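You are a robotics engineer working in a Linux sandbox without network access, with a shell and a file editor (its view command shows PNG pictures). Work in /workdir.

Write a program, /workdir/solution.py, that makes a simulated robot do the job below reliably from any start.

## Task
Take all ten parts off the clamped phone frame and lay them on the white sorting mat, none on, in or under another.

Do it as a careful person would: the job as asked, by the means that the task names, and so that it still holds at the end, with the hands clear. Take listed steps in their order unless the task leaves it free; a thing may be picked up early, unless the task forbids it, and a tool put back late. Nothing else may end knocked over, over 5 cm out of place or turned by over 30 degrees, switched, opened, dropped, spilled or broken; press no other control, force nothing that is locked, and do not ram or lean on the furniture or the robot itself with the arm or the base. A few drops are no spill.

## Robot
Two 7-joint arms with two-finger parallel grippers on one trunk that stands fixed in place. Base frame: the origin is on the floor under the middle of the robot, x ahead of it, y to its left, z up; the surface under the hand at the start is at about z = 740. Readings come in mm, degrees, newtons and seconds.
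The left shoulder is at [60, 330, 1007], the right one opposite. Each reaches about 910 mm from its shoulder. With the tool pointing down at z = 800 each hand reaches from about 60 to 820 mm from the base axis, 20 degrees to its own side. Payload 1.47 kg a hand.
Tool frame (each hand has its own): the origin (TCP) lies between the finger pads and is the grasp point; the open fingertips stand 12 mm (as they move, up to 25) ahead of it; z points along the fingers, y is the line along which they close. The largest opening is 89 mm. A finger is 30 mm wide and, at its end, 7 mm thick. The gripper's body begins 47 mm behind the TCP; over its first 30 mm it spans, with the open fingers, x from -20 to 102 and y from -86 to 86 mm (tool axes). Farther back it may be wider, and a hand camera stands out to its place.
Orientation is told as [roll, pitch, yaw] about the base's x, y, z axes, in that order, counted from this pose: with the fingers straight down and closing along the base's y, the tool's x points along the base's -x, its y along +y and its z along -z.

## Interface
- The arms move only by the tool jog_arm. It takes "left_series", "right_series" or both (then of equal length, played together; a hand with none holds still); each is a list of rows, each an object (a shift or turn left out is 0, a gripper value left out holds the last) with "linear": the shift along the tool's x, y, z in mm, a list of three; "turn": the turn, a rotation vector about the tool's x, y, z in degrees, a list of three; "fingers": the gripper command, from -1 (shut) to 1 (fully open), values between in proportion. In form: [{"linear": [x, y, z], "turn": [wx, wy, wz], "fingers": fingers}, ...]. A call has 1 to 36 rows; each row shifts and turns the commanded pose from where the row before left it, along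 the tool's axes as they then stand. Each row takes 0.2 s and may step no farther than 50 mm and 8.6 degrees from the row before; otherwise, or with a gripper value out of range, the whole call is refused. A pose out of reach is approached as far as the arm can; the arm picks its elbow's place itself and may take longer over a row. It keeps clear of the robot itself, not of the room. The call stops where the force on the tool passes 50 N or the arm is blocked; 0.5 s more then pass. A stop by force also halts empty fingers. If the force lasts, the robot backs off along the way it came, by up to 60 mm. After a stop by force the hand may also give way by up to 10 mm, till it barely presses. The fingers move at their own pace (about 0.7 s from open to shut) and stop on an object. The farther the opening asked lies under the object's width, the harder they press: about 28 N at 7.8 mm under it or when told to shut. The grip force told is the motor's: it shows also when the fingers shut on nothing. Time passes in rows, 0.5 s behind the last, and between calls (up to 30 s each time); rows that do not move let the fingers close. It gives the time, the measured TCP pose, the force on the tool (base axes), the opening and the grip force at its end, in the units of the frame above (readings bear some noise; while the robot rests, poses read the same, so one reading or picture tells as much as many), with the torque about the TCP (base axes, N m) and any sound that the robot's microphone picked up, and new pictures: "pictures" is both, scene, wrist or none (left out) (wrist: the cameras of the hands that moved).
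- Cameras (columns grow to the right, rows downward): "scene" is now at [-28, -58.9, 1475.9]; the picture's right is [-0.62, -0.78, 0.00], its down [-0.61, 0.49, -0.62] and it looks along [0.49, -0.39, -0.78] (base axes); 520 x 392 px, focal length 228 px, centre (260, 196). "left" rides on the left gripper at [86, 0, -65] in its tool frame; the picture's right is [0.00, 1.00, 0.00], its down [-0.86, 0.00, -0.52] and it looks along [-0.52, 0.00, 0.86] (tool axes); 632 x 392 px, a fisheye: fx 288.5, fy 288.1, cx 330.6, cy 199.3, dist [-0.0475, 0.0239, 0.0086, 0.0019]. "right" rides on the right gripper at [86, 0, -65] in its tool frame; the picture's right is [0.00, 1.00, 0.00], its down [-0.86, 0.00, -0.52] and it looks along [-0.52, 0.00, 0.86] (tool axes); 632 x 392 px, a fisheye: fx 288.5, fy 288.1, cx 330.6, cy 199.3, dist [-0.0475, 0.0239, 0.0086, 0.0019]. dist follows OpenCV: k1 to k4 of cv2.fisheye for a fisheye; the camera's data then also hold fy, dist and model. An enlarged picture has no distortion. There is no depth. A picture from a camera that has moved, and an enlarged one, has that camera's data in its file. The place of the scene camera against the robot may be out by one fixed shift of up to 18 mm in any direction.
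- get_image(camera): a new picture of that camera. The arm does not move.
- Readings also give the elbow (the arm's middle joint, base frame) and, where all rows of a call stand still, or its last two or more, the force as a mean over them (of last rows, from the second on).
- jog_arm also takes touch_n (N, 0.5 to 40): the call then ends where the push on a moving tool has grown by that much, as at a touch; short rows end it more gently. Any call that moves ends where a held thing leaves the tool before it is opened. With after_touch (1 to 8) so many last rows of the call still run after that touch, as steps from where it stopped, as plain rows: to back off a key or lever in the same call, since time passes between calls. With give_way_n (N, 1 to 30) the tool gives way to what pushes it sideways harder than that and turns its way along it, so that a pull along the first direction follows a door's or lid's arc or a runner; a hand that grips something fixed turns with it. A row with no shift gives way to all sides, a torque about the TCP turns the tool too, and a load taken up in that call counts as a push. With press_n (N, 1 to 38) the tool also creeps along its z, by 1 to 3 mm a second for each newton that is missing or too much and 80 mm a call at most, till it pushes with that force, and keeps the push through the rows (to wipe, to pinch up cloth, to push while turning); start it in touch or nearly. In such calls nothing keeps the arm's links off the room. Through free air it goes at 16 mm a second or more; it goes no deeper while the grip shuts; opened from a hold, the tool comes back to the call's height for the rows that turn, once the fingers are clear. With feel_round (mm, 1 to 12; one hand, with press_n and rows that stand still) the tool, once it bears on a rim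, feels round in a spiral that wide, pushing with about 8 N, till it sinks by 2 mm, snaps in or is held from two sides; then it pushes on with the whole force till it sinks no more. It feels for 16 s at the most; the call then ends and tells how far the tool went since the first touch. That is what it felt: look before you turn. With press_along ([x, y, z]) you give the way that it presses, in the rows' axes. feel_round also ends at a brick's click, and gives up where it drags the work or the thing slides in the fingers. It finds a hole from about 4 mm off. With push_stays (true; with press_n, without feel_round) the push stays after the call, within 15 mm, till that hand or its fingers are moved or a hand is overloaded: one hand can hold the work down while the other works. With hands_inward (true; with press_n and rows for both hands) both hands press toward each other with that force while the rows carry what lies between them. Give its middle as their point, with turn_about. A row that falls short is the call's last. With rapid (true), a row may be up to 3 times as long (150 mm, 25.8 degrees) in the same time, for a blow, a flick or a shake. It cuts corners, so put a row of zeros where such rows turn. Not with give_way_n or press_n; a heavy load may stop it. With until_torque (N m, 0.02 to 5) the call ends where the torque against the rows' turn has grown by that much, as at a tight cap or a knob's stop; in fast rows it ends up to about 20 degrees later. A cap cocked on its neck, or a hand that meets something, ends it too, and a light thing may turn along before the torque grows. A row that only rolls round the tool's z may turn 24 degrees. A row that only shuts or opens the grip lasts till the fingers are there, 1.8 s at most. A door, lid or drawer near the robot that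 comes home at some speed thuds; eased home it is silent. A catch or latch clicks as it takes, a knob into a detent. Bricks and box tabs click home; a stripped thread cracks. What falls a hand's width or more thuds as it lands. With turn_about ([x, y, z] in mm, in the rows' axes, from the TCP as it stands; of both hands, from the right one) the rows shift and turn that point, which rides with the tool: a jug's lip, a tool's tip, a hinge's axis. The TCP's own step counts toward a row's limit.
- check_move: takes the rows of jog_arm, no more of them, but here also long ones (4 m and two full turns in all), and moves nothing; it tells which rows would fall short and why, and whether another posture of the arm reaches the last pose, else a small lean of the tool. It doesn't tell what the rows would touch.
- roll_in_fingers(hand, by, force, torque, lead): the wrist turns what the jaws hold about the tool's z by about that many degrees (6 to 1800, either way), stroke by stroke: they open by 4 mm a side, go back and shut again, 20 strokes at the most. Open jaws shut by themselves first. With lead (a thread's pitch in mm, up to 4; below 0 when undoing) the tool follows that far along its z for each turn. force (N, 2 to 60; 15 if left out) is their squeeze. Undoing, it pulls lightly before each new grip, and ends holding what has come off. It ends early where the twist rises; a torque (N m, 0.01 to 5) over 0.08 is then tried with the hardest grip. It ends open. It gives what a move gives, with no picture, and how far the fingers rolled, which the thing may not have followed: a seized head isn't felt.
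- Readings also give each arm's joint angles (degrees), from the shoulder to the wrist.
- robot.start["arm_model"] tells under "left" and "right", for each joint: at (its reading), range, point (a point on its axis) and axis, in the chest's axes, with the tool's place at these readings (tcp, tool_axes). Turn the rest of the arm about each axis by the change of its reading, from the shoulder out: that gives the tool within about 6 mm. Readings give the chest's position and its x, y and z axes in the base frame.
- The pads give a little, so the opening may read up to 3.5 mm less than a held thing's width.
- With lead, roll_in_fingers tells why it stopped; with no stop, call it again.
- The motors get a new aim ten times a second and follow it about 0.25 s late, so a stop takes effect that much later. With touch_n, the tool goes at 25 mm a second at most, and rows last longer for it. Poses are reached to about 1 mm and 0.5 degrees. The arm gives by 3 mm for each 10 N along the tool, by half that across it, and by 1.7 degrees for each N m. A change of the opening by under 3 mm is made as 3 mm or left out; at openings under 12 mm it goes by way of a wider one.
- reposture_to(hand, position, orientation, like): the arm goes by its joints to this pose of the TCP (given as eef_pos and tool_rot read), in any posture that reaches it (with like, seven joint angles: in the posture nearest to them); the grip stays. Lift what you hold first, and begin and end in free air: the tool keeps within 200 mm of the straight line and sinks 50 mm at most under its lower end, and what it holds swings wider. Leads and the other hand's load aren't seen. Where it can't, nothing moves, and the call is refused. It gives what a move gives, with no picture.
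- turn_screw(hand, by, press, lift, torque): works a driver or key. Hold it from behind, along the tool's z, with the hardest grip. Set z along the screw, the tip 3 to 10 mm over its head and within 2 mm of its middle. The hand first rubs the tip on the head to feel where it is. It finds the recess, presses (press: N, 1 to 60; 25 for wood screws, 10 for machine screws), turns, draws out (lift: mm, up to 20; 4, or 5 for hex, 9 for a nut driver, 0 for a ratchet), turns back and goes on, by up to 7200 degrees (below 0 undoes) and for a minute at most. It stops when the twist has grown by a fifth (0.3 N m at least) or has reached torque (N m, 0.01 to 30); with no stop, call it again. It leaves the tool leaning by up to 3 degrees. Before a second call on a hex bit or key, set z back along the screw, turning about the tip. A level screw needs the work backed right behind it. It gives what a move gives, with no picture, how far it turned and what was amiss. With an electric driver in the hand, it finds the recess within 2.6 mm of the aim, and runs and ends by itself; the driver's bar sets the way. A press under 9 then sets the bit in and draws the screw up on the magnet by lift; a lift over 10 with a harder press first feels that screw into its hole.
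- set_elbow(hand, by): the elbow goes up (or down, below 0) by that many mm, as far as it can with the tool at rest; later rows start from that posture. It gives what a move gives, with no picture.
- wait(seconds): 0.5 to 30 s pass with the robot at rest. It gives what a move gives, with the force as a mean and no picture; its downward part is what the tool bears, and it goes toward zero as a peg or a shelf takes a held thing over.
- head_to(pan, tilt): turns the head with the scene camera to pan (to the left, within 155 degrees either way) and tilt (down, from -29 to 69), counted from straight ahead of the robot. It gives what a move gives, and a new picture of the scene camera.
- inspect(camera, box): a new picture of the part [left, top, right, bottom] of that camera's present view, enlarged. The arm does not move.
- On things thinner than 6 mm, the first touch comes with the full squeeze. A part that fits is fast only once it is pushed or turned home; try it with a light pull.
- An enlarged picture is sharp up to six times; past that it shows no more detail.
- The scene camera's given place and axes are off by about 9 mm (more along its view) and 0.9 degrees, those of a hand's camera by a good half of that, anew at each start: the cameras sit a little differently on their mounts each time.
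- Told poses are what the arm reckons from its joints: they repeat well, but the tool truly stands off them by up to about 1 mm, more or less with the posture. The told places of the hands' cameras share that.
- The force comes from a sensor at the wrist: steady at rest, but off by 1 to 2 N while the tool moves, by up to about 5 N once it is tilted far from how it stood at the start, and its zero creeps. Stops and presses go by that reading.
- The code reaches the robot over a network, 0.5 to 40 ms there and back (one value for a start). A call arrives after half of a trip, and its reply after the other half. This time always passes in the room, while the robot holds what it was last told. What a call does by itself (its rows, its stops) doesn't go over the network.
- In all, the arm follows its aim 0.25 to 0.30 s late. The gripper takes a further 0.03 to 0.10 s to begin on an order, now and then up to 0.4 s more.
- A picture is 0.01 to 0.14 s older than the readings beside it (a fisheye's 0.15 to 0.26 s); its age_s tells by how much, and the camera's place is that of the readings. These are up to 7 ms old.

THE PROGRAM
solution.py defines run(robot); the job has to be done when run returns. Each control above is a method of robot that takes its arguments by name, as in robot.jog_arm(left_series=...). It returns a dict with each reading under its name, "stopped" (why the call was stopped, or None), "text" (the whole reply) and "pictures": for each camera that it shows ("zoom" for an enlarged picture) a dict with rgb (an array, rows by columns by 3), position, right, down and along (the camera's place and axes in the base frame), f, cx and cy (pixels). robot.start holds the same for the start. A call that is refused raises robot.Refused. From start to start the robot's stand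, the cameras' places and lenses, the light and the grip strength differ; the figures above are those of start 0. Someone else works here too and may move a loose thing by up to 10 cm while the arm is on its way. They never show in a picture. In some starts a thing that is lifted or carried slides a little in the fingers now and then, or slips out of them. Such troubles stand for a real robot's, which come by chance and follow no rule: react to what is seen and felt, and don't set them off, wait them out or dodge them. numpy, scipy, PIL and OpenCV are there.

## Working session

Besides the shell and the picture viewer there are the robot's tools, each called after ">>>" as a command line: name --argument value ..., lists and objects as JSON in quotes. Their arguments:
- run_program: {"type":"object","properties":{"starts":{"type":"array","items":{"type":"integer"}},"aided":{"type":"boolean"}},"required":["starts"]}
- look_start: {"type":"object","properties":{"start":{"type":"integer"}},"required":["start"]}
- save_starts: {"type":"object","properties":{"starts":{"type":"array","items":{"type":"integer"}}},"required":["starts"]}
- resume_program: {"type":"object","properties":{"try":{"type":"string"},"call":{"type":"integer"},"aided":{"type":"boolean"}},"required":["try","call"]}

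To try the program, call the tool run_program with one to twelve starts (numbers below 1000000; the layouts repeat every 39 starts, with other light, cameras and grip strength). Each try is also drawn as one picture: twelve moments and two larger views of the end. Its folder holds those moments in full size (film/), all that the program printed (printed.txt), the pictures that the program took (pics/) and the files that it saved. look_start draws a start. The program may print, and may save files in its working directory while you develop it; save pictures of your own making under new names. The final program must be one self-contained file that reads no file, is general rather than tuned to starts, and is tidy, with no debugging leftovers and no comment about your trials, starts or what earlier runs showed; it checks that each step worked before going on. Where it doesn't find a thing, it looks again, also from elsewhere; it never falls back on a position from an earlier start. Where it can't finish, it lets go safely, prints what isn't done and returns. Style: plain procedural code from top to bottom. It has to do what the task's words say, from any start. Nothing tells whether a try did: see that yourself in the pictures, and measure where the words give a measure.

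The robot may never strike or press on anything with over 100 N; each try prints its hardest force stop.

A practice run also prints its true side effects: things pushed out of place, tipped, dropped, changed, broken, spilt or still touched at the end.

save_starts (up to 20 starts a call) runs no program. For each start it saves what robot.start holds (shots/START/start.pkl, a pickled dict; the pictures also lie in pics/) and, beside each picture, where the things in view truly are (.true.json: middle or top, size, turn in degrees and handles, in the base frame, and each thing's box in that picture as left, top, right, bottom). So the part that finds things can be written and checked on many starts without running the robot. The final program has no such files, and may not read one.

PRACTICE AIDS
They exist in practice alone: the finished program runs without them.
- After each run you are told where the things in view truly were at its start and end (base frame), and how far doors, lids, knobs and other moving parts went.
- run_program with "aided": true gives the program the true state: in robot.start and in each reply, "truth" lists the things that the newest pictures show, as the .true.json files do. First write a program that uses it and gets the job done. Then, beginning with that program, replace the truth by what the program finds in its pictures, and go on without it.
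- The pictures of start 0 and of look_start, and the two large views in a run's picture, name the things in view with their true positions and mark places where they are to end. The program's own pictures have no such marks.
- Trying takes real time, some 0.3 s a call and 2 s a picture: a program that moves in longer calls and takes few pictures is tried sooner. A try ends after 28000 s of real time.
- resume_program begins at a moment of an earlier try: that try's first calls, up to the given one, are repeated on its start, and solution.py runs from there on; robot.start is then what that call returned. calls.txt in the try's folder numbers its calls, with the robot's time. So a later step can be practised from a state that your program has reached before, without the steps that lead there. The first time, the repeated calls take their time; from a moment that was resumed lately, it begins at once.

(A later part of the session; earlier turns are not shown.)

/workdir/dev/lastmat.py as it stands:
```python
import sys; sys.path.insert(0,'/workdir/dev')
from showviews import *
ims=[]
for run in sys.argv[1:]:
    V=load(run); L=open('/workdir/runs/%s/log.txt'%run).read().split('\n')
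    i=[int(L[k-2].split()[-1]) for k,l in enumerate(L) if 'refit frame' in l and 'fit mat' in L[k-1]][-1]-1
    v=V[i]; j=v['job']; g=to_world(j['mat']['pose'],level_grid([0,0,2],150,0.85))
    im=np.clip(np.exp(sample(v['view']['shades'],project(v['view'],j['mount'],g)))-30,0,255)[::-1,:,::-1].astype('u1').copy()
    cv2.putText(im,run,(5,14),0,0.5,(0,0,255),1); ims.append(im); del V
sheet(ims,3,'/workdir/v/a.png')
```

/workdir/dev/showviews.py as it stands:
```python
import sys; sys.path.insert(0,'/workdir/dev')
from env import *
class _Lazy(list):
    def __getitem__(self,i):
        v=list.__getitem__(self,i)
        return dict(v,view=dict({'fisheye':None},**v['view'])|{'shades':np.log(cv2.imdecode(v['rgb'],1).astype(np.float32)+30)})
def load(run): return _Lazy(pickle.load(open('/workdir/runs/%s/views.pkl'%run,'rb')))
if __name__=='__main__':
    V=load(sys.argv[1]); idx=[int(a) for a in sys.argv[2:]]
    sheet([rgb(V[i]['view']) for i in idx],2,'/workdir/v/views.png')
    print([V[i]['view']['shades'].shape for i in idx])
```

>>> run_program --starts '[72,74,204,206,20,60,77,78,79,80,81,82]' --aided true

```text
start 72: the program ran to its end; ended at 413 s after 252 calls; force stops 0; side effects: none; picture: runs/057_start72/film.png
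truly, at the start (base frame, mm): white sorting mat top [514.0, -550.0, 740.0], turned 90.0 degrees; blue charging board middle [536.0, -188.0, 764.0], turned -90.0 degrees; green main board middle [529.0, -286.0, 764.0], turned -90.0 degrees; earpiece middle [529.0, -317.0, 764.0], turned -90.0 degrees; small camera module middle [508.0, -317.0, 765.0], turned -90.0 degrees; large camera module middle [551.0, -317.0, 765.0], turned -90.0 degrees; black pouch battery middle [529.0, -233.0, 764.0], turned -90.0 degrees; orange ribbon connector middle [522.0, -239.0, 768.0], turned -90.0 degrees; loudspeaker module middle [545.0, -188.0, 768.0], turned -90.0 degrees; antenna cover middle [546.0, -286.0, 768.0], turned -90.0 degrees; clamped phone frame middle [529.0, -250.0, 755.0], turned -90.0 degrees; blue work board middle [524.0, -250.0, 743.0], turned -90.0 degrees
truly, at the end (base frame, mm): white sorting mat top [514.0, -550.0, 740.0], turned 90.0 degrees; blue charging board middle [514.0, -534.0, 741.0], turned -90.0 degrees; vibration motor middle [506.0, -613.0, 742.0], turned -90.0 degrees; green main board middle [443.0, -590.0, 741.0], turned -90.0 degrees; earpiece middle [459.0, -545.0, 742.0], turned -90.0 degrees; small camera module middle [418.0, -540.0, 743.0], turned 90.0 degrees; large camera module middle [506.0, -574.0, 744.0], turned -180.0 degrees; black pouch battery middle [586.0, -589.0, 743.0], turned 90.0 degrees; orange ribbon connector middle [564.0, -654.0, 742.0], turned 180.0 degrees; loudspeaker module middle [417.0, -646.0, 742.0], turned 180.0 degrees; antenna cover middle [466.0, -645.0, 742.0], turned 180.0 degrees; clamped phone frame middle [527.0, -250.0, 755.0], turned -90.0 degrees; blue work board middle [524.0,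 -250.0, 743.0], turned -90.0 degrees
All ten parts lie apart on the mat.
TRUE 10 seen; off: []
 431s

start 74: the program ran to its end; ended at 407 s after 256 calls; force stops 0; side effects: none; picture: runs/057_start74/film.png
truly, at the start (base frame, mm): white sorting mat top [823.0, -167.0, 740.0], turned 135.0 degrees; blue charging board middle [583.0, 105.0, 764.0], turned -45.0 degrees; vibration motor middle [559.0, 81.0, 764.0], turned -45.0 degrees; green main board middle [647.0, 30.0, 764.0], turned -45.0 degrees; earpiece middle [669.0, 8.0, 764.0], turned -45.0 degrees; small camera module middle [654.0, -6.0, 765.0], turned -45.0 degrees; large camera module middle [684.0, 24.0, 765.0], turned -45.0 degrees; black pouch battery middle [610.0, 68.0, 764.0], turned -45.0 degrees; orange ribbon connector middle [609.0, 59.0, 768.0], turned -45.0 degrees; loudspeaker module middle [589.0, 111.0, 768.0], turned -45.0 degrees; antenna cover middle [659.0, 42.0, 768.0], turned -45.0 degrees; clamped phone frame middle [622.0, 56.0, 755.0], turned -45.0 degrees; blue work board middle [618.0, 52.0, 743.0], turned -45.0 degrees
truly, at the end (base frame, mm): white sorting mat top [823.0, -167.0, 740.0], turned 135.0 degrees; blue charging board middle [793.0, -59.0, 741.0], turned -45.0 degrees; vibration motor middle [771.0, -150.0, 742.0], turned -45.0 degrees; green main board middle [709.0, -155.0, 741.0], turned -45.0 degrees; earpiece middle [810.0, -98.0, 742.0], turned 45.0 degrees; small camera module middle [844.0, -121.0, 743.0], turned 45.0 degrees; large camera module middle [743.0, -99.0, 744.0], turned -45.0 degrees; black pouch battery middle [821.0, -189.0, 743.0], turned 45.0 degrees; orange ribbon connector middle [845.0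, -256.0, 742.0], turned 45.0 degrees; loudspeaker module middle [772.0, -251.0, 742.0], turned -135.0 degrees; antenna cover middle [738.0, -206.0, 742.0], turned -45.0 degrees; clamped phone frame middle [620.0, 54.0, 755.0], turned -45.0 degrees; blue work board middle [618.0, 52.0, 743.0], turned -45.0 degrees
All ten parts lie apart on the mat.
TRUE 10 seen; off: []
 420s

start 204: the program ran to its end; ended at 399 s after 257 calls; force stops 0; side effects: none; picture: runs/057_start204/film.png
truly, at the start (base frame, mm): white sorting mat top [788.0, -61.0, 740.0], turned 135.0 degrees; blue charging board middle [547.0, 211.0, 764.0], turned -45.0 degrees; vibration motor middle [523.0, 187.0, 764.0], turned -45.0 degrees; green main board middle [612.0, 136.0, 764.0], turned -45.0 degrees; earpiece middle [634.0, 115.0, 764.0], turned -45.0 degrees; small camera module middle [619.0, 100.0, 765.0], turned -45.0 degrees; large camera module middle [649.0, 130.0, 765.0], turned -45.0 degrees; black pouch battery middle [574.0, 174.0, 764.0], turned -45.0 degrees; orange ribbon connector middle [573.0, 165.0, 768.0], turned -45.0 degrees; loudspeaker module middle [554.0, 217.0, 768.0], turned -45.0 degrees; antenna cover middle [624.0, 148.0, 768.0], turned -45.0 degrees; clamped phone frame middle [586.0, 162.0, 755.0], turned -45.0 degrees; blue work board middle [583.0, 158.0, 743.0], turned -45.0 degrees
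truly, at the end (base frame, mm): white sorting mat top [788.0, -61.0, 740.0], turned 135.0 degrees; blue charging board middle [759.0, 58.0, 741.0], turned -45.0 degrees; vibration motor middle [748.0, -33.0, 742.0], turned -45.0 degrees; green main board middle [776.0, -72.0, 741.0], turned -45.0 degrees; earpiece middle [753.0, 7.0, 742.0], turned -46.0 degrees; small camera module middle [850.0, -122.0, 743.0], turned 46.0 degrees; large camera module middle [826.0, -158.0, 744.0], turned -45.0 degrees; black pouch battery middle [687.0, -60.0, 743.0], turned -135.0 degrees; orange ribbon connector middle [788.0, -129.0, 742.0], turned 45.0 degrees; loudspeaker module middle [788.0, -184.0, 742.0], turned -45.0 degrees; antenna cover middle [726.0, -122.0, 742.0], turned -135.0 degrees; clamped phone frame middle [585.0, 160.0, 755.0], turned -45.0 degrees; blue work board middle [583.0, 158.0, 743.0], turned -45.0 degrees
All ten parts lie apart on the mat.
TRUE 10 seen; off: []
 419s

start 206: the program ran to its end; ended at 412 s after 255 calls; force stops 0; side effects: none; picture: runs/057_start206/film.png
truly, at the start (base frame, mm): white sorting mat top [823.0, -238.0, 740.0], turned 135.0 degrees; blue charging board middle [583.0, 34.0, 764.0], turned -45.0 degrees; green main board middle [647.0, -40.0, 764.0], turned -45.0 degrees; earpiece middle [669.0, -62.0, 764.0], turned -45.0 degrees; large camera module middle [684.0, -47.0, 765.0], turned -45.0 degrees; black pouch battery middle [610.0, -3.0, 764.0], turned -45.0 degrees; orange ribbon connector middle [609.0, -12.0, 768.0], turned -45.0 degrees; loudspeaker module middle [589.0, 40.0, 768.0], turned -45.0 degrees; antenna cover middle [659.0, -28.0, 768.0], turned -45.0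 degrees; clamped phone frame middle [622.0, -15.0, 755.0], turned -45.0 degrees; blue work board middle [618.0, -18.0, 743.0], turned -45.0 degrees
truly, at the end (base frame, mm): white sorting mat top [823.0, -238.0, 740.0], turned 135.0 degrees; blue charging board middle [789.0, -137.0, 741.0], turned -45.0 degrees; vibration motor middle [829.0, -378.0, 742.0], turned -91.0 degrees; green main board middle [709.0, -227.0, 741.0], turned -45.0 degrees; earpiece middle [829.0, -177.0, 742.0], turned 45.0 degrees; small camera module middle [851.0, -356.0, 743.0], turned -46.0 degrees; large camera module middle [761.0, -187.0, 744.0], turned -45.0 degrees; black pouch battery middle [806.0, -242.0, 743.0], turned -135.0 degrees; orange ribbon connector middle [840.0, -323.0, 742.0], turned 45.0 degrees; loudspeaker module middle [773.0, -322.0, 742.0], turned -135.0 degrees; antenna cover middle [739.0, -277.0, 742.0], turned 135.0 degrees; clamped phone frame middle [618.0, -18.0, 755.0], turned -46.0 degrees; blue work board middle [618.0, -18.0, 743.0], turned -45.0 degrees
All ten parts lie apart on the mat.
TRUE 10 seen; off: []
 425s

start 20: the program ran to its end; ended at 414 s after 246 calls; force stops 0; side effects: none; picture: runs/057_start20/film.png
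truly, at the start (base frame, mm): white sorting mat top [414.0, -550.0, 740.0], turned 90.0 degrees; blue charging board middle [436.0, -188.0, 764.0], turned -90.0 degrees; vibration motor middle [402.0, -188.0, 764.0], turned -90.0 degrees; green main board middle [429.0, -286.0, 764.0], turned -90.0 degrees; earpiece middle [429.0, -317.0, 764.0], turned -90.0 degrees; small camera module middle [408.0, -317.0, 765.0], turned -90.0 degrees; large camera module middle [451.0, -317.0, 765.0], turned -90.0 degrees; black pouch battery middle [429.0, -233.0, 764.0], turned -90.0 degrees; orange ribbon connector middle [422.0, -239.0, 768.0], turned -90.0 degrees; loudspeaker module middle [445.0, -188.0, 768.0], turned -90.0 degrees; antenna cover middle [446.0, -286.0, 768.0], turned -90.0 degrees; clamped phone frame middle [429.0, -250.0, 755.0], turned -90.0 degrees; blue work board middle [424.0, -250.0, 743.0], turned -90.0 degrees
truly, at the end (base frame, mm): white sorting mat top [414.0, -550.0, 740.0], turned 90.0 degrees; blue charging board middle [413.0, -534.0, 741.0], turned -90.0 degrees; vibration motor middle [406.0, -614.0, 742.0], turned -90.0 degrees; green main board middle [341.0, -590.0, 741.0], turned -90.0 degrees; earpiece middle [358.0, -542.0, 742.0], turned -90.0 degrees; small camera module middle [317.0, -541.0, 743.0], turned 90.0 degrees; large camera module middle [405.0, -573.0, 744.0], turned -180.0 degrees; black pouch battery middle [486.0, -588.0, 743.0], turned 90.0 degrees; orange ribbon connector middle [462.0, -653.0, 742.0], turned 180.0 degrees; loudspeaker module middle [317.0, -645.0, 742.0], turned -180.0 degrees; antenna cover middle [366.0, -646.0, 742.0], turned 180.0 degrees; clamped phone frame middle [426.0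, -251.0, 755.0], turned -91.0 degrees; blue work board middle [424.0, -250.0, 743.0], turned -90.0 degrees
All ten parts lie apart on the mat.
TRUE 10 seen; off: []
 429s

start 60: the program ran to its end; ended at 488 s after 287 calls; force stops 0; side effects: none; picture: runs/057_start60/film.png
truly, at the start (base frame, mm): white sorting mat top [823.0, -238.0, 740.0], turned 135.0 degrees; blue charging board middle [583.0, 34.0, 764.0], turned -45.0 degrees; vibration motor middle [559.0, 10.0, 764.0], turned -45.0 degrees; green main board middle [647.0, -40.0, 764.0], turned -45.0 degrees; earpiece middle [669.0, -62.0, 764.0], turned -45.0 degrees; small camera module middle [654.0, -77.0, 765.0], turned -45.0 degrees; large camera module middle [684.0, -47.0, 765.0], turned -45.0 degrees; black pouch battery middle [610.0, -3.0, 764.0], turned -45.0 degrees; orange ribbon connector middle [609.0, -12.0, 768.0], turned -45.0 degrees; loudspeaker module middle [589.0, 40.0, 768.0], turned -45.0 degrees; antenna cover middle [659.0, -28.0, 768.0], turned -45.0 degrees; clamped phone frame middle [622.0, -15.0, 755.0], turned -45.0 degrees; blue work board middle [618.0, -18.0, 743.0], turned -45.0 degrees
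truly, at the end (base frame, mm): 
All ten parts lie apart on the mat.
no truth
unwind carry:anten locate:anten+ 482s

start 77: the program ran to its end; ended at 435 s after 277 calls; force stops 0; side effects: none; picture: runs/057_start77/film.png
truly, at the start (base frame, mm): white sorting mat top [788.0, -61.0, 740.0], turned 135.0 degrees; blue charging board middle [547.0, 211.0, 764.0], turned -45.0 degrees; vibration motor middle [523.0, 187.0, 764.0], turned -45.0 degrees; green main board middle [612.0, 136.0, 764.0], turned -45.0 degrees; earpiece middle [634.0, 115.0, 764.0], turned -45.0 degrees; small camera module middle [619.0, 100.0, 765.0], turned -45.0 degrees; large camera module middle [649.0, 130.0, 765.0], turned -45.0 degrees; black pouch battery middle [574.0, 174.0, 764.0], turned -45.0 degrees; orange ribbon connector middle [573.0, 165.0, 768.0], turned -45.0 degrees; loudspeaker module middle [554.0, 217.0, 768.0], turned -45.0 degrees; antenna cover middle [624.0, 148.0, 768.0], turned -45.0 degrees; clamped phone frame middle [586.0, 162.0, 755.0], turned -45.0 degrees; blue work board middle [583.0, 158.0, 743.0], turned -45.0 degrees
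truly, at the end (base frame, mm): white sorting mat top [788.0, -61.0, 740.0], turned 135.0 degrees; blue charging board middle [777.0, 8.0, 741.0], turned -45.0 degrees; vibration motor middle [742.0, -27.0, 742.0], turned -45.0 degrees; green main board middle [793.0, -43.0, 741.0], turned -45.0 degrees; earpiece middle [747.0, 14.0, 742.0], turned -45.0 degrees; small camera module middle [686.0, -37.0, 743.0], turned 45.0 degrees; large camera module middle [658.0, -65.0, 744.0], turned -45.0 degrees; black pouch battery middle [720.0, -94.0, 743.0], turned -135.0 degrees; orange ribbon connector middle [783.0, -122.0, 742.0], turned 45.0 degrees; loudspeaker module middle [784.0, -179.0, 742.0], turned -45.0 degrees; antenna cover middle [828.0, -145.0, 742.0], turned -45.0 degrees; clamped phone frame middle [583.0, 160.0, 755.0], turned -45.0 degrees; blue work board middle [583.0, 159.0, 743.0], turned -45.0 degrees
All ten parts lie apart on the mat.
TRUE 10 seen; off: []
carry:ribbo locate:ribbo+ 442s

start 78: the program ran to its end; ended at 435 s after 254 calls; force stops 0; side effects: none; picture: runs/057_start78/film.png
truly, at the start (base frame, mm): white sorting mat top [414.0, -550.0, 740.0], turned 90.0 degrees; blue charging board middle [436.0, -188.0, 764.0], turned -90.0 degrees; vibration motor middle [402.0, -188.0, 764.0], turned -90.0 degrees; green main board middle [429.0, -286.0, 764.0], turned -90.0 degrees; earpiece middle [429.0, -317.0, 764.0], turned -90.0 degrees; small camera module middle [408.0, -317.0, 765.0], turned -90.0 degrees; large camera module middle [451.0, -317.0, 765.0], turned -90.0 degrees; black pouch battery middle [429.0, -233.0, 764.0], turned -90.0 degrees; orange ribbon connector middle [422.0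, -239.0, 768.0], turned -90.0 degrees; loudspeaker module middle [445.0, -188.0, 768.0], turned -90.0 degrees; antenna cover middle [446.0, -286.0, 768.0], turned -90.0 degrees; clamped phone frame middle [429.0, -250.0, 755.0], turned -90.0 degrees; blue work board middle [424.0, -250.0, 743.0], turned -90.0 degrees
truly, at the end (base frame, mm): white sorting mat top [414.0, -550.0, 740.0], turned 90.0 degrees; blue charging board middle [454.0, -526.0, 741.0], turned -90.0 degrees; vibration motor middle [416.0, -614.0, 742.0], turned -90.0 degrees; green main board middle [342.0, -573.0, 741.0], turned -90.0 degrees; earpiece middle [510.0, -528.0, 742.0], turned 90.0 degrees; small camera module middle [319.0, -526.0, 743.0], turned 90.0 degrees; large camera module middle [407.0, -574.0, 744.0], turned 180.0 degrees; black pouch battery middle [486.0, -590.0, 743.0], turned 90.0 degrees; orange ribbon connector middle [463.0, -655.0, 742.0], turned -180.0 degrees; loudspeaker module middle [318.0, -646.0, 742.0], turned 180.0 degrees; antenna cover middle [367.0, -638.0, 742.0], turned 90.0 degrees; clamped phone frame middle [427.0, -250.0, 755.0], turned -89.0 degrees; blue work board middle [424.0, -250.0, 743.0], turned -90.0 degrees
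All ten parts lie apart on the mat.
TRUE 10 seen; off: []
 450s

start 79: the program ran to its end; ended at 513 s after 310 calls; force stops 0; side effects: none; picture: runs/057_start79/film.png
truly, at the start (base frame, mm): white sorting mat top [823.0, -238.0, 740.0], turned 135.0 degrees; blue charging board middle [583.0, 34.0, 764.0], turned -45.0 degrees; vibration motor middle [559.0, 10.0, 764.0], turned -45.0 degrees; green main board middle [647.0, -40.0, 764.0], turned -45.0 degrees; earpiece middle [669.0, -62.0, 764.0], turned -45.0 degrees; small camera module middle [654.0, -77.0, 765.0], turned -45.0 degrees; large camera module middle [684.0, -47.0, 765.0], turned -45.0 degrees; black pouch battery middle [610.0, -3.0, 764.0], turned -45.0 degrees; orange ribbon connector middle [609.0, -12.0, 768.0], turned -45.0 degrees; loudspeaker module middle [589.0, 40.0, 768.0], turned -45.0 degrees; antenna cover middle [659.0, -28.0, 768.0], turned -45.0 degrees; clamped phone frame middle [622.0, -15.0, 755.0], turned -45.0 degrees; blue work board middle [618.0, -18.0, 743.0], turned -45.0 degrees
truly, at the end (base frame, mm): white sorting mat top [823.0, -238.0, 740.0], turned 135.0 degrees; blue charging board middle [817.0, -142.0, 741.0], turned -45.0 degrees; vibration motor middle [813.0, -361.0, 742.0], turned -128.0 degrees; green main board middle [834.0, -238.0, 741.0], turned -45.0 degrees; earpiece middle [751.0, -300.0, 742.0], turned 135.0 degrees; small camera module middle [863.0, -299.0, 743.0], turned 0.0 degrees; large camera module middle [687.0, -237.0, 744.0], turned -135.0 degrees; black pouch battery middle [767.0, -202.0, 743.0], turned -45.0 degrees; orange ribbon connector middle [818.0, -310.0, 742.0], turned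 -45.0 degrees; loudspeaker module middle [778.0, -328.0, 742.0], turned -135.0 degrees; antenna cover middle [726.0, -266.0, 742.0], turned -45.0 degrees; clamped phone frame middle [619.0, -17.0, 755.0], turned -45.0 degrees; blue work board middle [618.0, -18.0, 743.0], turned -45.0 degrees
All ten parts lie apart on the mat.
TRUE 10 seen; off: []
unwind carry:batte locate:batte+ take_hold:small locate:small+ 503s

start 80: the program ran to its end; ended at 470 s after 289 calls; force stops 0; side effects: none; picture: runs/057_start80/film.png
truly, at the start (base frame, mm): white sorting mat top [858.0, -202.0, 740.0], turned 135.0 degrees; blue charging board middle [618.0, 69.0, 764.0], turned -45.0 degrees; vibration motor middle [594.0, 45.0, 764.0], turned -45.0 degrees; green main board middle [682.0, -5.0, 764.0], turned -45.0 degrees; black pouch battery middle [645.0, 33.0, 764.0], turned -45.0 degrees; orange ribbon connector middle [644.0, 23.0, 768.0], turned -45.0 degrees; loudspeaker module middle [624.0, 76.0, 768.0], turned -45.0 degrees; antenna cover middle [694.0, 7.0, 768.0], turned -45.0 degrees; clamped phone frame middle [657.0, 20.0, 755.0], turned -45.0 degrees; blue work board middle [653.0, 17.0, 743.0], turned -45.0 degrees
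truly, at the end (base frame, mm): white sorting mat top [858.0, -202.0, 740.0], turned 135.0 degrees; blue charging board middle [893.0, -258.0, 741.0], turned -90.0 degrees; vibration motor middle [837.0, -314.0, 742.0], turned -90.0 degrees; green main board middle [746.0, -190.0, 741.0], turned -45.0 degrees; earpiece middle [860.0, -348.0, 742.0], turned 0.0 degrees; small camera module middle [886.0, -321.0, 743.0], turned -1.0 degrees; large camera module middle [865.0, -286.0, 744.0], turned -90.0 degrees; black pouch battery middle [841.0, -139.0, 743.0], turned 45.0 degrees; orange ribbon connector middle [841.0, -252.0, 742.0], turned 45.0 degrees; loudspeaker module middle [769.0, -248.0, 742.0], turned -135.0 degrees; antenna cover middle [808.0, -207.0, 742.0], turned 45.0 degrees; clamped phone frame middle [655.0, 19.0, 755.0], turned -46.0 degrees; blue work board middle [653.0, 17.0, 743.0], turned -45.0 degrees
All ten parts lie apart on the mat.
TRUE 10 seen; off: []
take_hold:earpi locate:earpi+ 470s

start 81: the program ran to its end; ended at 416 s after 252 calls; force stops 0; side effects: none; picture: runs/057_start81/film.png
truly, at the start (base frame, mm): white sorting mat top [788.0, -202.0, 740.0], turned 135.0 degrees; blue charging board middle [547.0, 69.0, 764.0], turned -45.0 degrees; vibration motor middle [523.0, 45.0, 764.0], turned -45.0 degrees; green main board middle [612.0, -5.0, 764.0], turned -45.0 degrees; earpiece middle [634.0, -27.0, 764.0], turned -45.0 degrees; small camera module middle [619.0, -42.0, 765.0], turned -45.0 degrees; large camera module middle [649.0, -11.0, 765.0], turned -45.0 degrees; black pouch battery middle [574.0, 33.0, 764.0], turned -45.0 degrees; orange ribbon connector middle [573.0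, 23.0, 768.0], turned -45.0 degrees; loudspeaker module middle [554.0, 76.0, 768.0], turned -45.0 degrees; antenna cover middle [624.0, 7.0, 768.0], turned -45.0 degrees; clamped phone frame middle [586.0, 20.0, 755.0], turned -45.0 degrees; blue work board middle [583.0, 17.0, 743.0], turned -45.0 degrees
truly, at the end (base frame, mm): white sorting mat top [788.0, -202.0, 740.0], turned 135.0 degrees; blue charging board middle [788.0, -110.0, 741.0], turned -45.0 degrees; vibration motor middle [737.0, -285.0, 742.0], turned -135.0 degrees; green main board middle [681.0, -218.0, 741.0], turned -135.0 degrees; earpiece middle [714.0, -263.0, 742.0], turned 135.0 degrees; small camera module middle [742.0, -146.0, 743.0], turned 45.0 degrees; large camera module middle [715.0, -173.0, 744.0], turned -135.0 degrees; black pouch battery middle [828.0, -229.0, 743.0], turned 45.0 degrees; orange ribbon connector middle [781.0, -274.0, 742.0], turned -45.0 degrees; loudspeaker module middle [777.0, -326.0, 742.0], turned -135.0 degrees; antenna cover middle [765.0, -189.0, 742.0], turned -135.0 degrees; clamped phone frame middle [583.0, 18.0, 755.0], turned -45.0 degrees; blue work board middle [583.0, 17.0, 743.0], turned -45.0 degrees
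All ten parts lie apart on the mat.
TRUE 10 seen; off: []
 440s

start 82: the program ran to its end; ended at 503 s after 305 calls; force stops 0; side effects: none; picture: runs/057_start82/film.png
truly, at the start (base frame, mm): white sorting mat top [858.0, -132.0, 740.0], turned 135.0 degrees; blue charging board middle [618.0, 140.0, 764.0], turned -45.0 degrees; vibration motor middle [594.0, 116.0, 764.0], turned -45.0 degrees; green main board middle [682.0, 66.0, 764.0], turned -45.0 degrees; earpiece middle [704.0, 44.0, 764.0], turned -45.0 degrees; large camera module middle [720.0, 59.0, 765.0], turned -45.0 degrees; black pouch battery middle [645.0, 103.0, 764.0], turned -45.0 degrees; orange ribbon connector middle [644.0, 94.0, 768.0], turned -45.0 degrees; loudspeaker module middle [624.0, 146.0, 768.0], turned -45.0 degrees; antenna cover middle [694.0, 78.0, 768.0], turned -45.0 degrees; clamped phone frame middle [657.0, 91.0, 755.0], turned -45.0 degrees; blue work board middle [653.0, 88.0, 743.0], turned -45.0 degrees
truly, at the end (base frame, mm): white sorting mat top [858.0, -132.0, 740.0], turned 135.0 degrees; blue charging board middle [870.0, -118.0, 741.0], turned -90.0 degrees; vibration motor middle [723.0, -130.0, 742.0], turned -45.0 degrees; green main board middle [763.0, -91.0, 741.0], turned -45.0 degrees; earpiece middle [820.0, -149.0, 742.0], turned 45.0 degrees; small camera module middle [887.0, -249.0, 743.0], turned 0.0 degrees; large camera module middle [848.0, -176.0, 744.0], turned -45.0 degrees; black pouch battery middle [842.0, -35.0, 743.0], turned -46.0 degrees; orange ribbon connector middle [786.0, -125.0, 742.0], turned 45.0 degrees; loudspeaker module middle [786.0, -181.0, 742.0], turned -45.0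 degrees; antenna cover middle [836.0, -232.0, 742.0], turned -45.0 degrees; clamped phone frame middle [654.0, 90.0, 755.0], turned -45.0 degrees; blue work board middle [653.0, 88.0, 743.0], turned -45.0 degrees
All ten parts lie apart on the mat.
TRUE 10 seen; off: []
carry:ribbo locate:ribbo+ 495s
```

```bash
cd /workdir && ls && ls runs | tail -20 && cat dev/build.sh && python dev/lastmat.py 057_start60; ls v | head
```

```text
__pycache__
body.py
dev
lib0.py
mont.py
pics
runs
shots
solution.py
src
start0
survey.py
survey2.py
v
056_start203
056_start204
056_start205
056_start206
056_start207
056_start218
056_start230
056_start69
057_start20
057_start204
057_start206
057_start60
057_start72
057_start74
057_start77
057_start78
057_start79
057_start80
057_start81
057_start82
#!/bin/sh
# dev build: sh dev/build.sh [extra tail]; final build: sh dev/build.sh final
cd /workdir
if [ "$1" = final ]; then cat src/*.py > solution.py; else cat src/*.py dev/tail.py $1 > solution.py; fi
python -m py_compile solution.py && wc -l solution.py
a.png
b.png
c0.png
c4.png
f0.png
f4.png
fresh1.txt
fresh2.txt
fresh3.txt
m1.pngTraceback (most recent call last):
  File "/workdir/dev/lastmat.py", line 6, in <module>
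    i=[int(L[k-2].split()[-1]) for k,l in enumerate(L) if 'refit frame' in l and 'fit mat' in L[k-1]][-1]-1
       ~~~^^^^^^^^^^^^^^^^^^^^
ValueError: invalid literal for int() with base 10: 's0.34'
```

```bash
cd /workdir && wc -l src/*.py
```

```text
   69 src/a_geometry.py
  108 src/b_shapes.py
  165 src/c_motion.py
  166 src/d_vision.py
  244 src/e_plan.py
  181 src/f_survey.py
  247 src/g_search.py
  193 src/h_work.py
 1373 total
```

```bash
cd /workdir; ls runs/057_start60 | head; ls runs/057_start60/pics | tail -8; ls runs/057_start60/film; tail -25 runs/057_start60/log.txt | cut -c1-170
```

```text
calls.txt
film
film.png
fits.pkl
log.txt
pics
printed.txt
solution.py
views.pkl
306_zoom.json
306_zoom.png
323_zoom.json
323_zoom.png
327_zoom.json
327_zoom.png
328_right.json
328_right.png
00_0s.png
01_32s.png
02_62s.png
03_79s.png
04_104s.png
05_136s.png
06_181s.png
07_228s.png
08_284s.png
09_336s.png
10_417s.png
11_488s.png
  475    jog t479 n5 t2.0 tcp [220.72  63.14  29.9 ] miss [-1.67  0.25  2.  ] low -0.2 w17.1 g28 F [-0.6, -0.7, 0.2] q [-14  78  53  55 -43  41 -22] el 1036 STOP 5 force 
  475   carry charging board True
  476    open 25.0 -> 25.9 grip 0.0 F [-0.5, -0.9, 0.0] tcp [220.79  63.07  30.  ]
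  477    jog t482 n5  tcp [223.01  33.46  79.7 ] miss [0.98 0.33 0.2 ] low 49.6 w25.9 g0 F [-0.3, -0.9, -0.5] q [-22  69  55  68 -42  41 -20] el 1083 
  477    jog t484 n7 o88.9 tcp [266.44 -54.26 192.  ] miss [ 1.02 -0.52  0.03] low 175.7 w88.9 g0 F [-0.6, -0.6, -0.2] q [-22  48  46  71 -38  59  19] el 1177 
  479    view 44
  480    jog t487 n7 o88.9 tcp [  0.66   2.33 220.4 ] miss [-0.51 -0.21  0.4 ] low 208.0 w88.9 g0 F [-0.2, -0.1, 0.1] q [  0  46  51  65 -35  83  17] el 1186 
  481    view 45
  481    sheet mat [ 822.67 -236.66  740.  ] 0.91
  481    fit mat 1 d [0.16 0.19 0.  ] [0.   0.   0.02] mount [1.56 7.11 1.8 ] [-0.04 -0.03  0.28] s0.71
  481    fit mat 1 d [-6.95  0.24  0.  ] [ 0.    0.   -0.05] mount [1.56 7.11 1.8 ] [-0.04 -0.03  0.28] s0.36
  481    fit mat 1 d [0.17 0.22 0.  ] [ 0.  0. -0.] mount [1.56 7.11 1.8 ] [-0.04 -0.03  0.28] s0.71
  481    refit frame 1 d [-0.08 -0.78] -0.3 s0.52
  481    fit loudspeaker 1 d [0.14 0.2  0.  ] [ 0.  0. -0.] mount [1.56 7.11 1.8 ] [-0.04 -0.03  0.28] s0.81
  481    fit ribbon connector 1 d [0.19 0.22 0.  ] [0. 0. 0.] mount [1.56 7.11 1.8 ] [-0.04 -0.03  0.28] s0.74
  481    fit antenna cover 1 d [0.14 0.2  0.  ] [0.   0.   0.02] mount [1.56 7.11 1.8 ] [-0.04 -0.03  0.28] s0.92
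  481    fit battery 1 d [0.13 0.23 0.  ] [0.   0.   0.02] mount [1.56 7.11 1.8 ] [-0.04 -0.03  0.28] s0.83
  481    fit main board 1 d [0.14 0.24 0.  ] [0.   0.   0.01] mount [1.56 7.11 1.8 ] [-0.04 -0.03  0.28] s0.65
  481    fit charging board 1 d [-0.01  0.11  0.  ] [ 0.   0.  -0.5] mount [1.56 7.11 1.8 ] [-0.04 -0.03  0.28] s0.69
  481    fit vibration motor 1 d [0.14 0.11 0.  ] [0.   0.   0.02] mount [1.56 7.11 1.8 ] [-0.04 -0.03  0.28] s0.62
  481    fit large camera 1 d [0.16 0.24 0.  ] [0.   0.   0.03] mount [1.56 7.11 1.8 ] [-0.04 -0.03  0.28] s0.70
  481    fit small camera 1 d [0.15 0.16 0.  ] [ 0.    0.   -0.09] mount [1.56 7.11 1.8 ] [-0.04 -0.03  0.28] s0.71
  481    fit earpiece 1 d [0.11 0.19 0.  ] [0.   0.   0.08] mount [1.56 7.11 1.8 ] [-0.04 -0.03  0.28] s0.81
  481   STATE loud:mat ribb:mat ante:mat batt:mat main:mat char:mat vibr:mat larg:mat smal:mat earp:mat
  482 TRUTH {}
```

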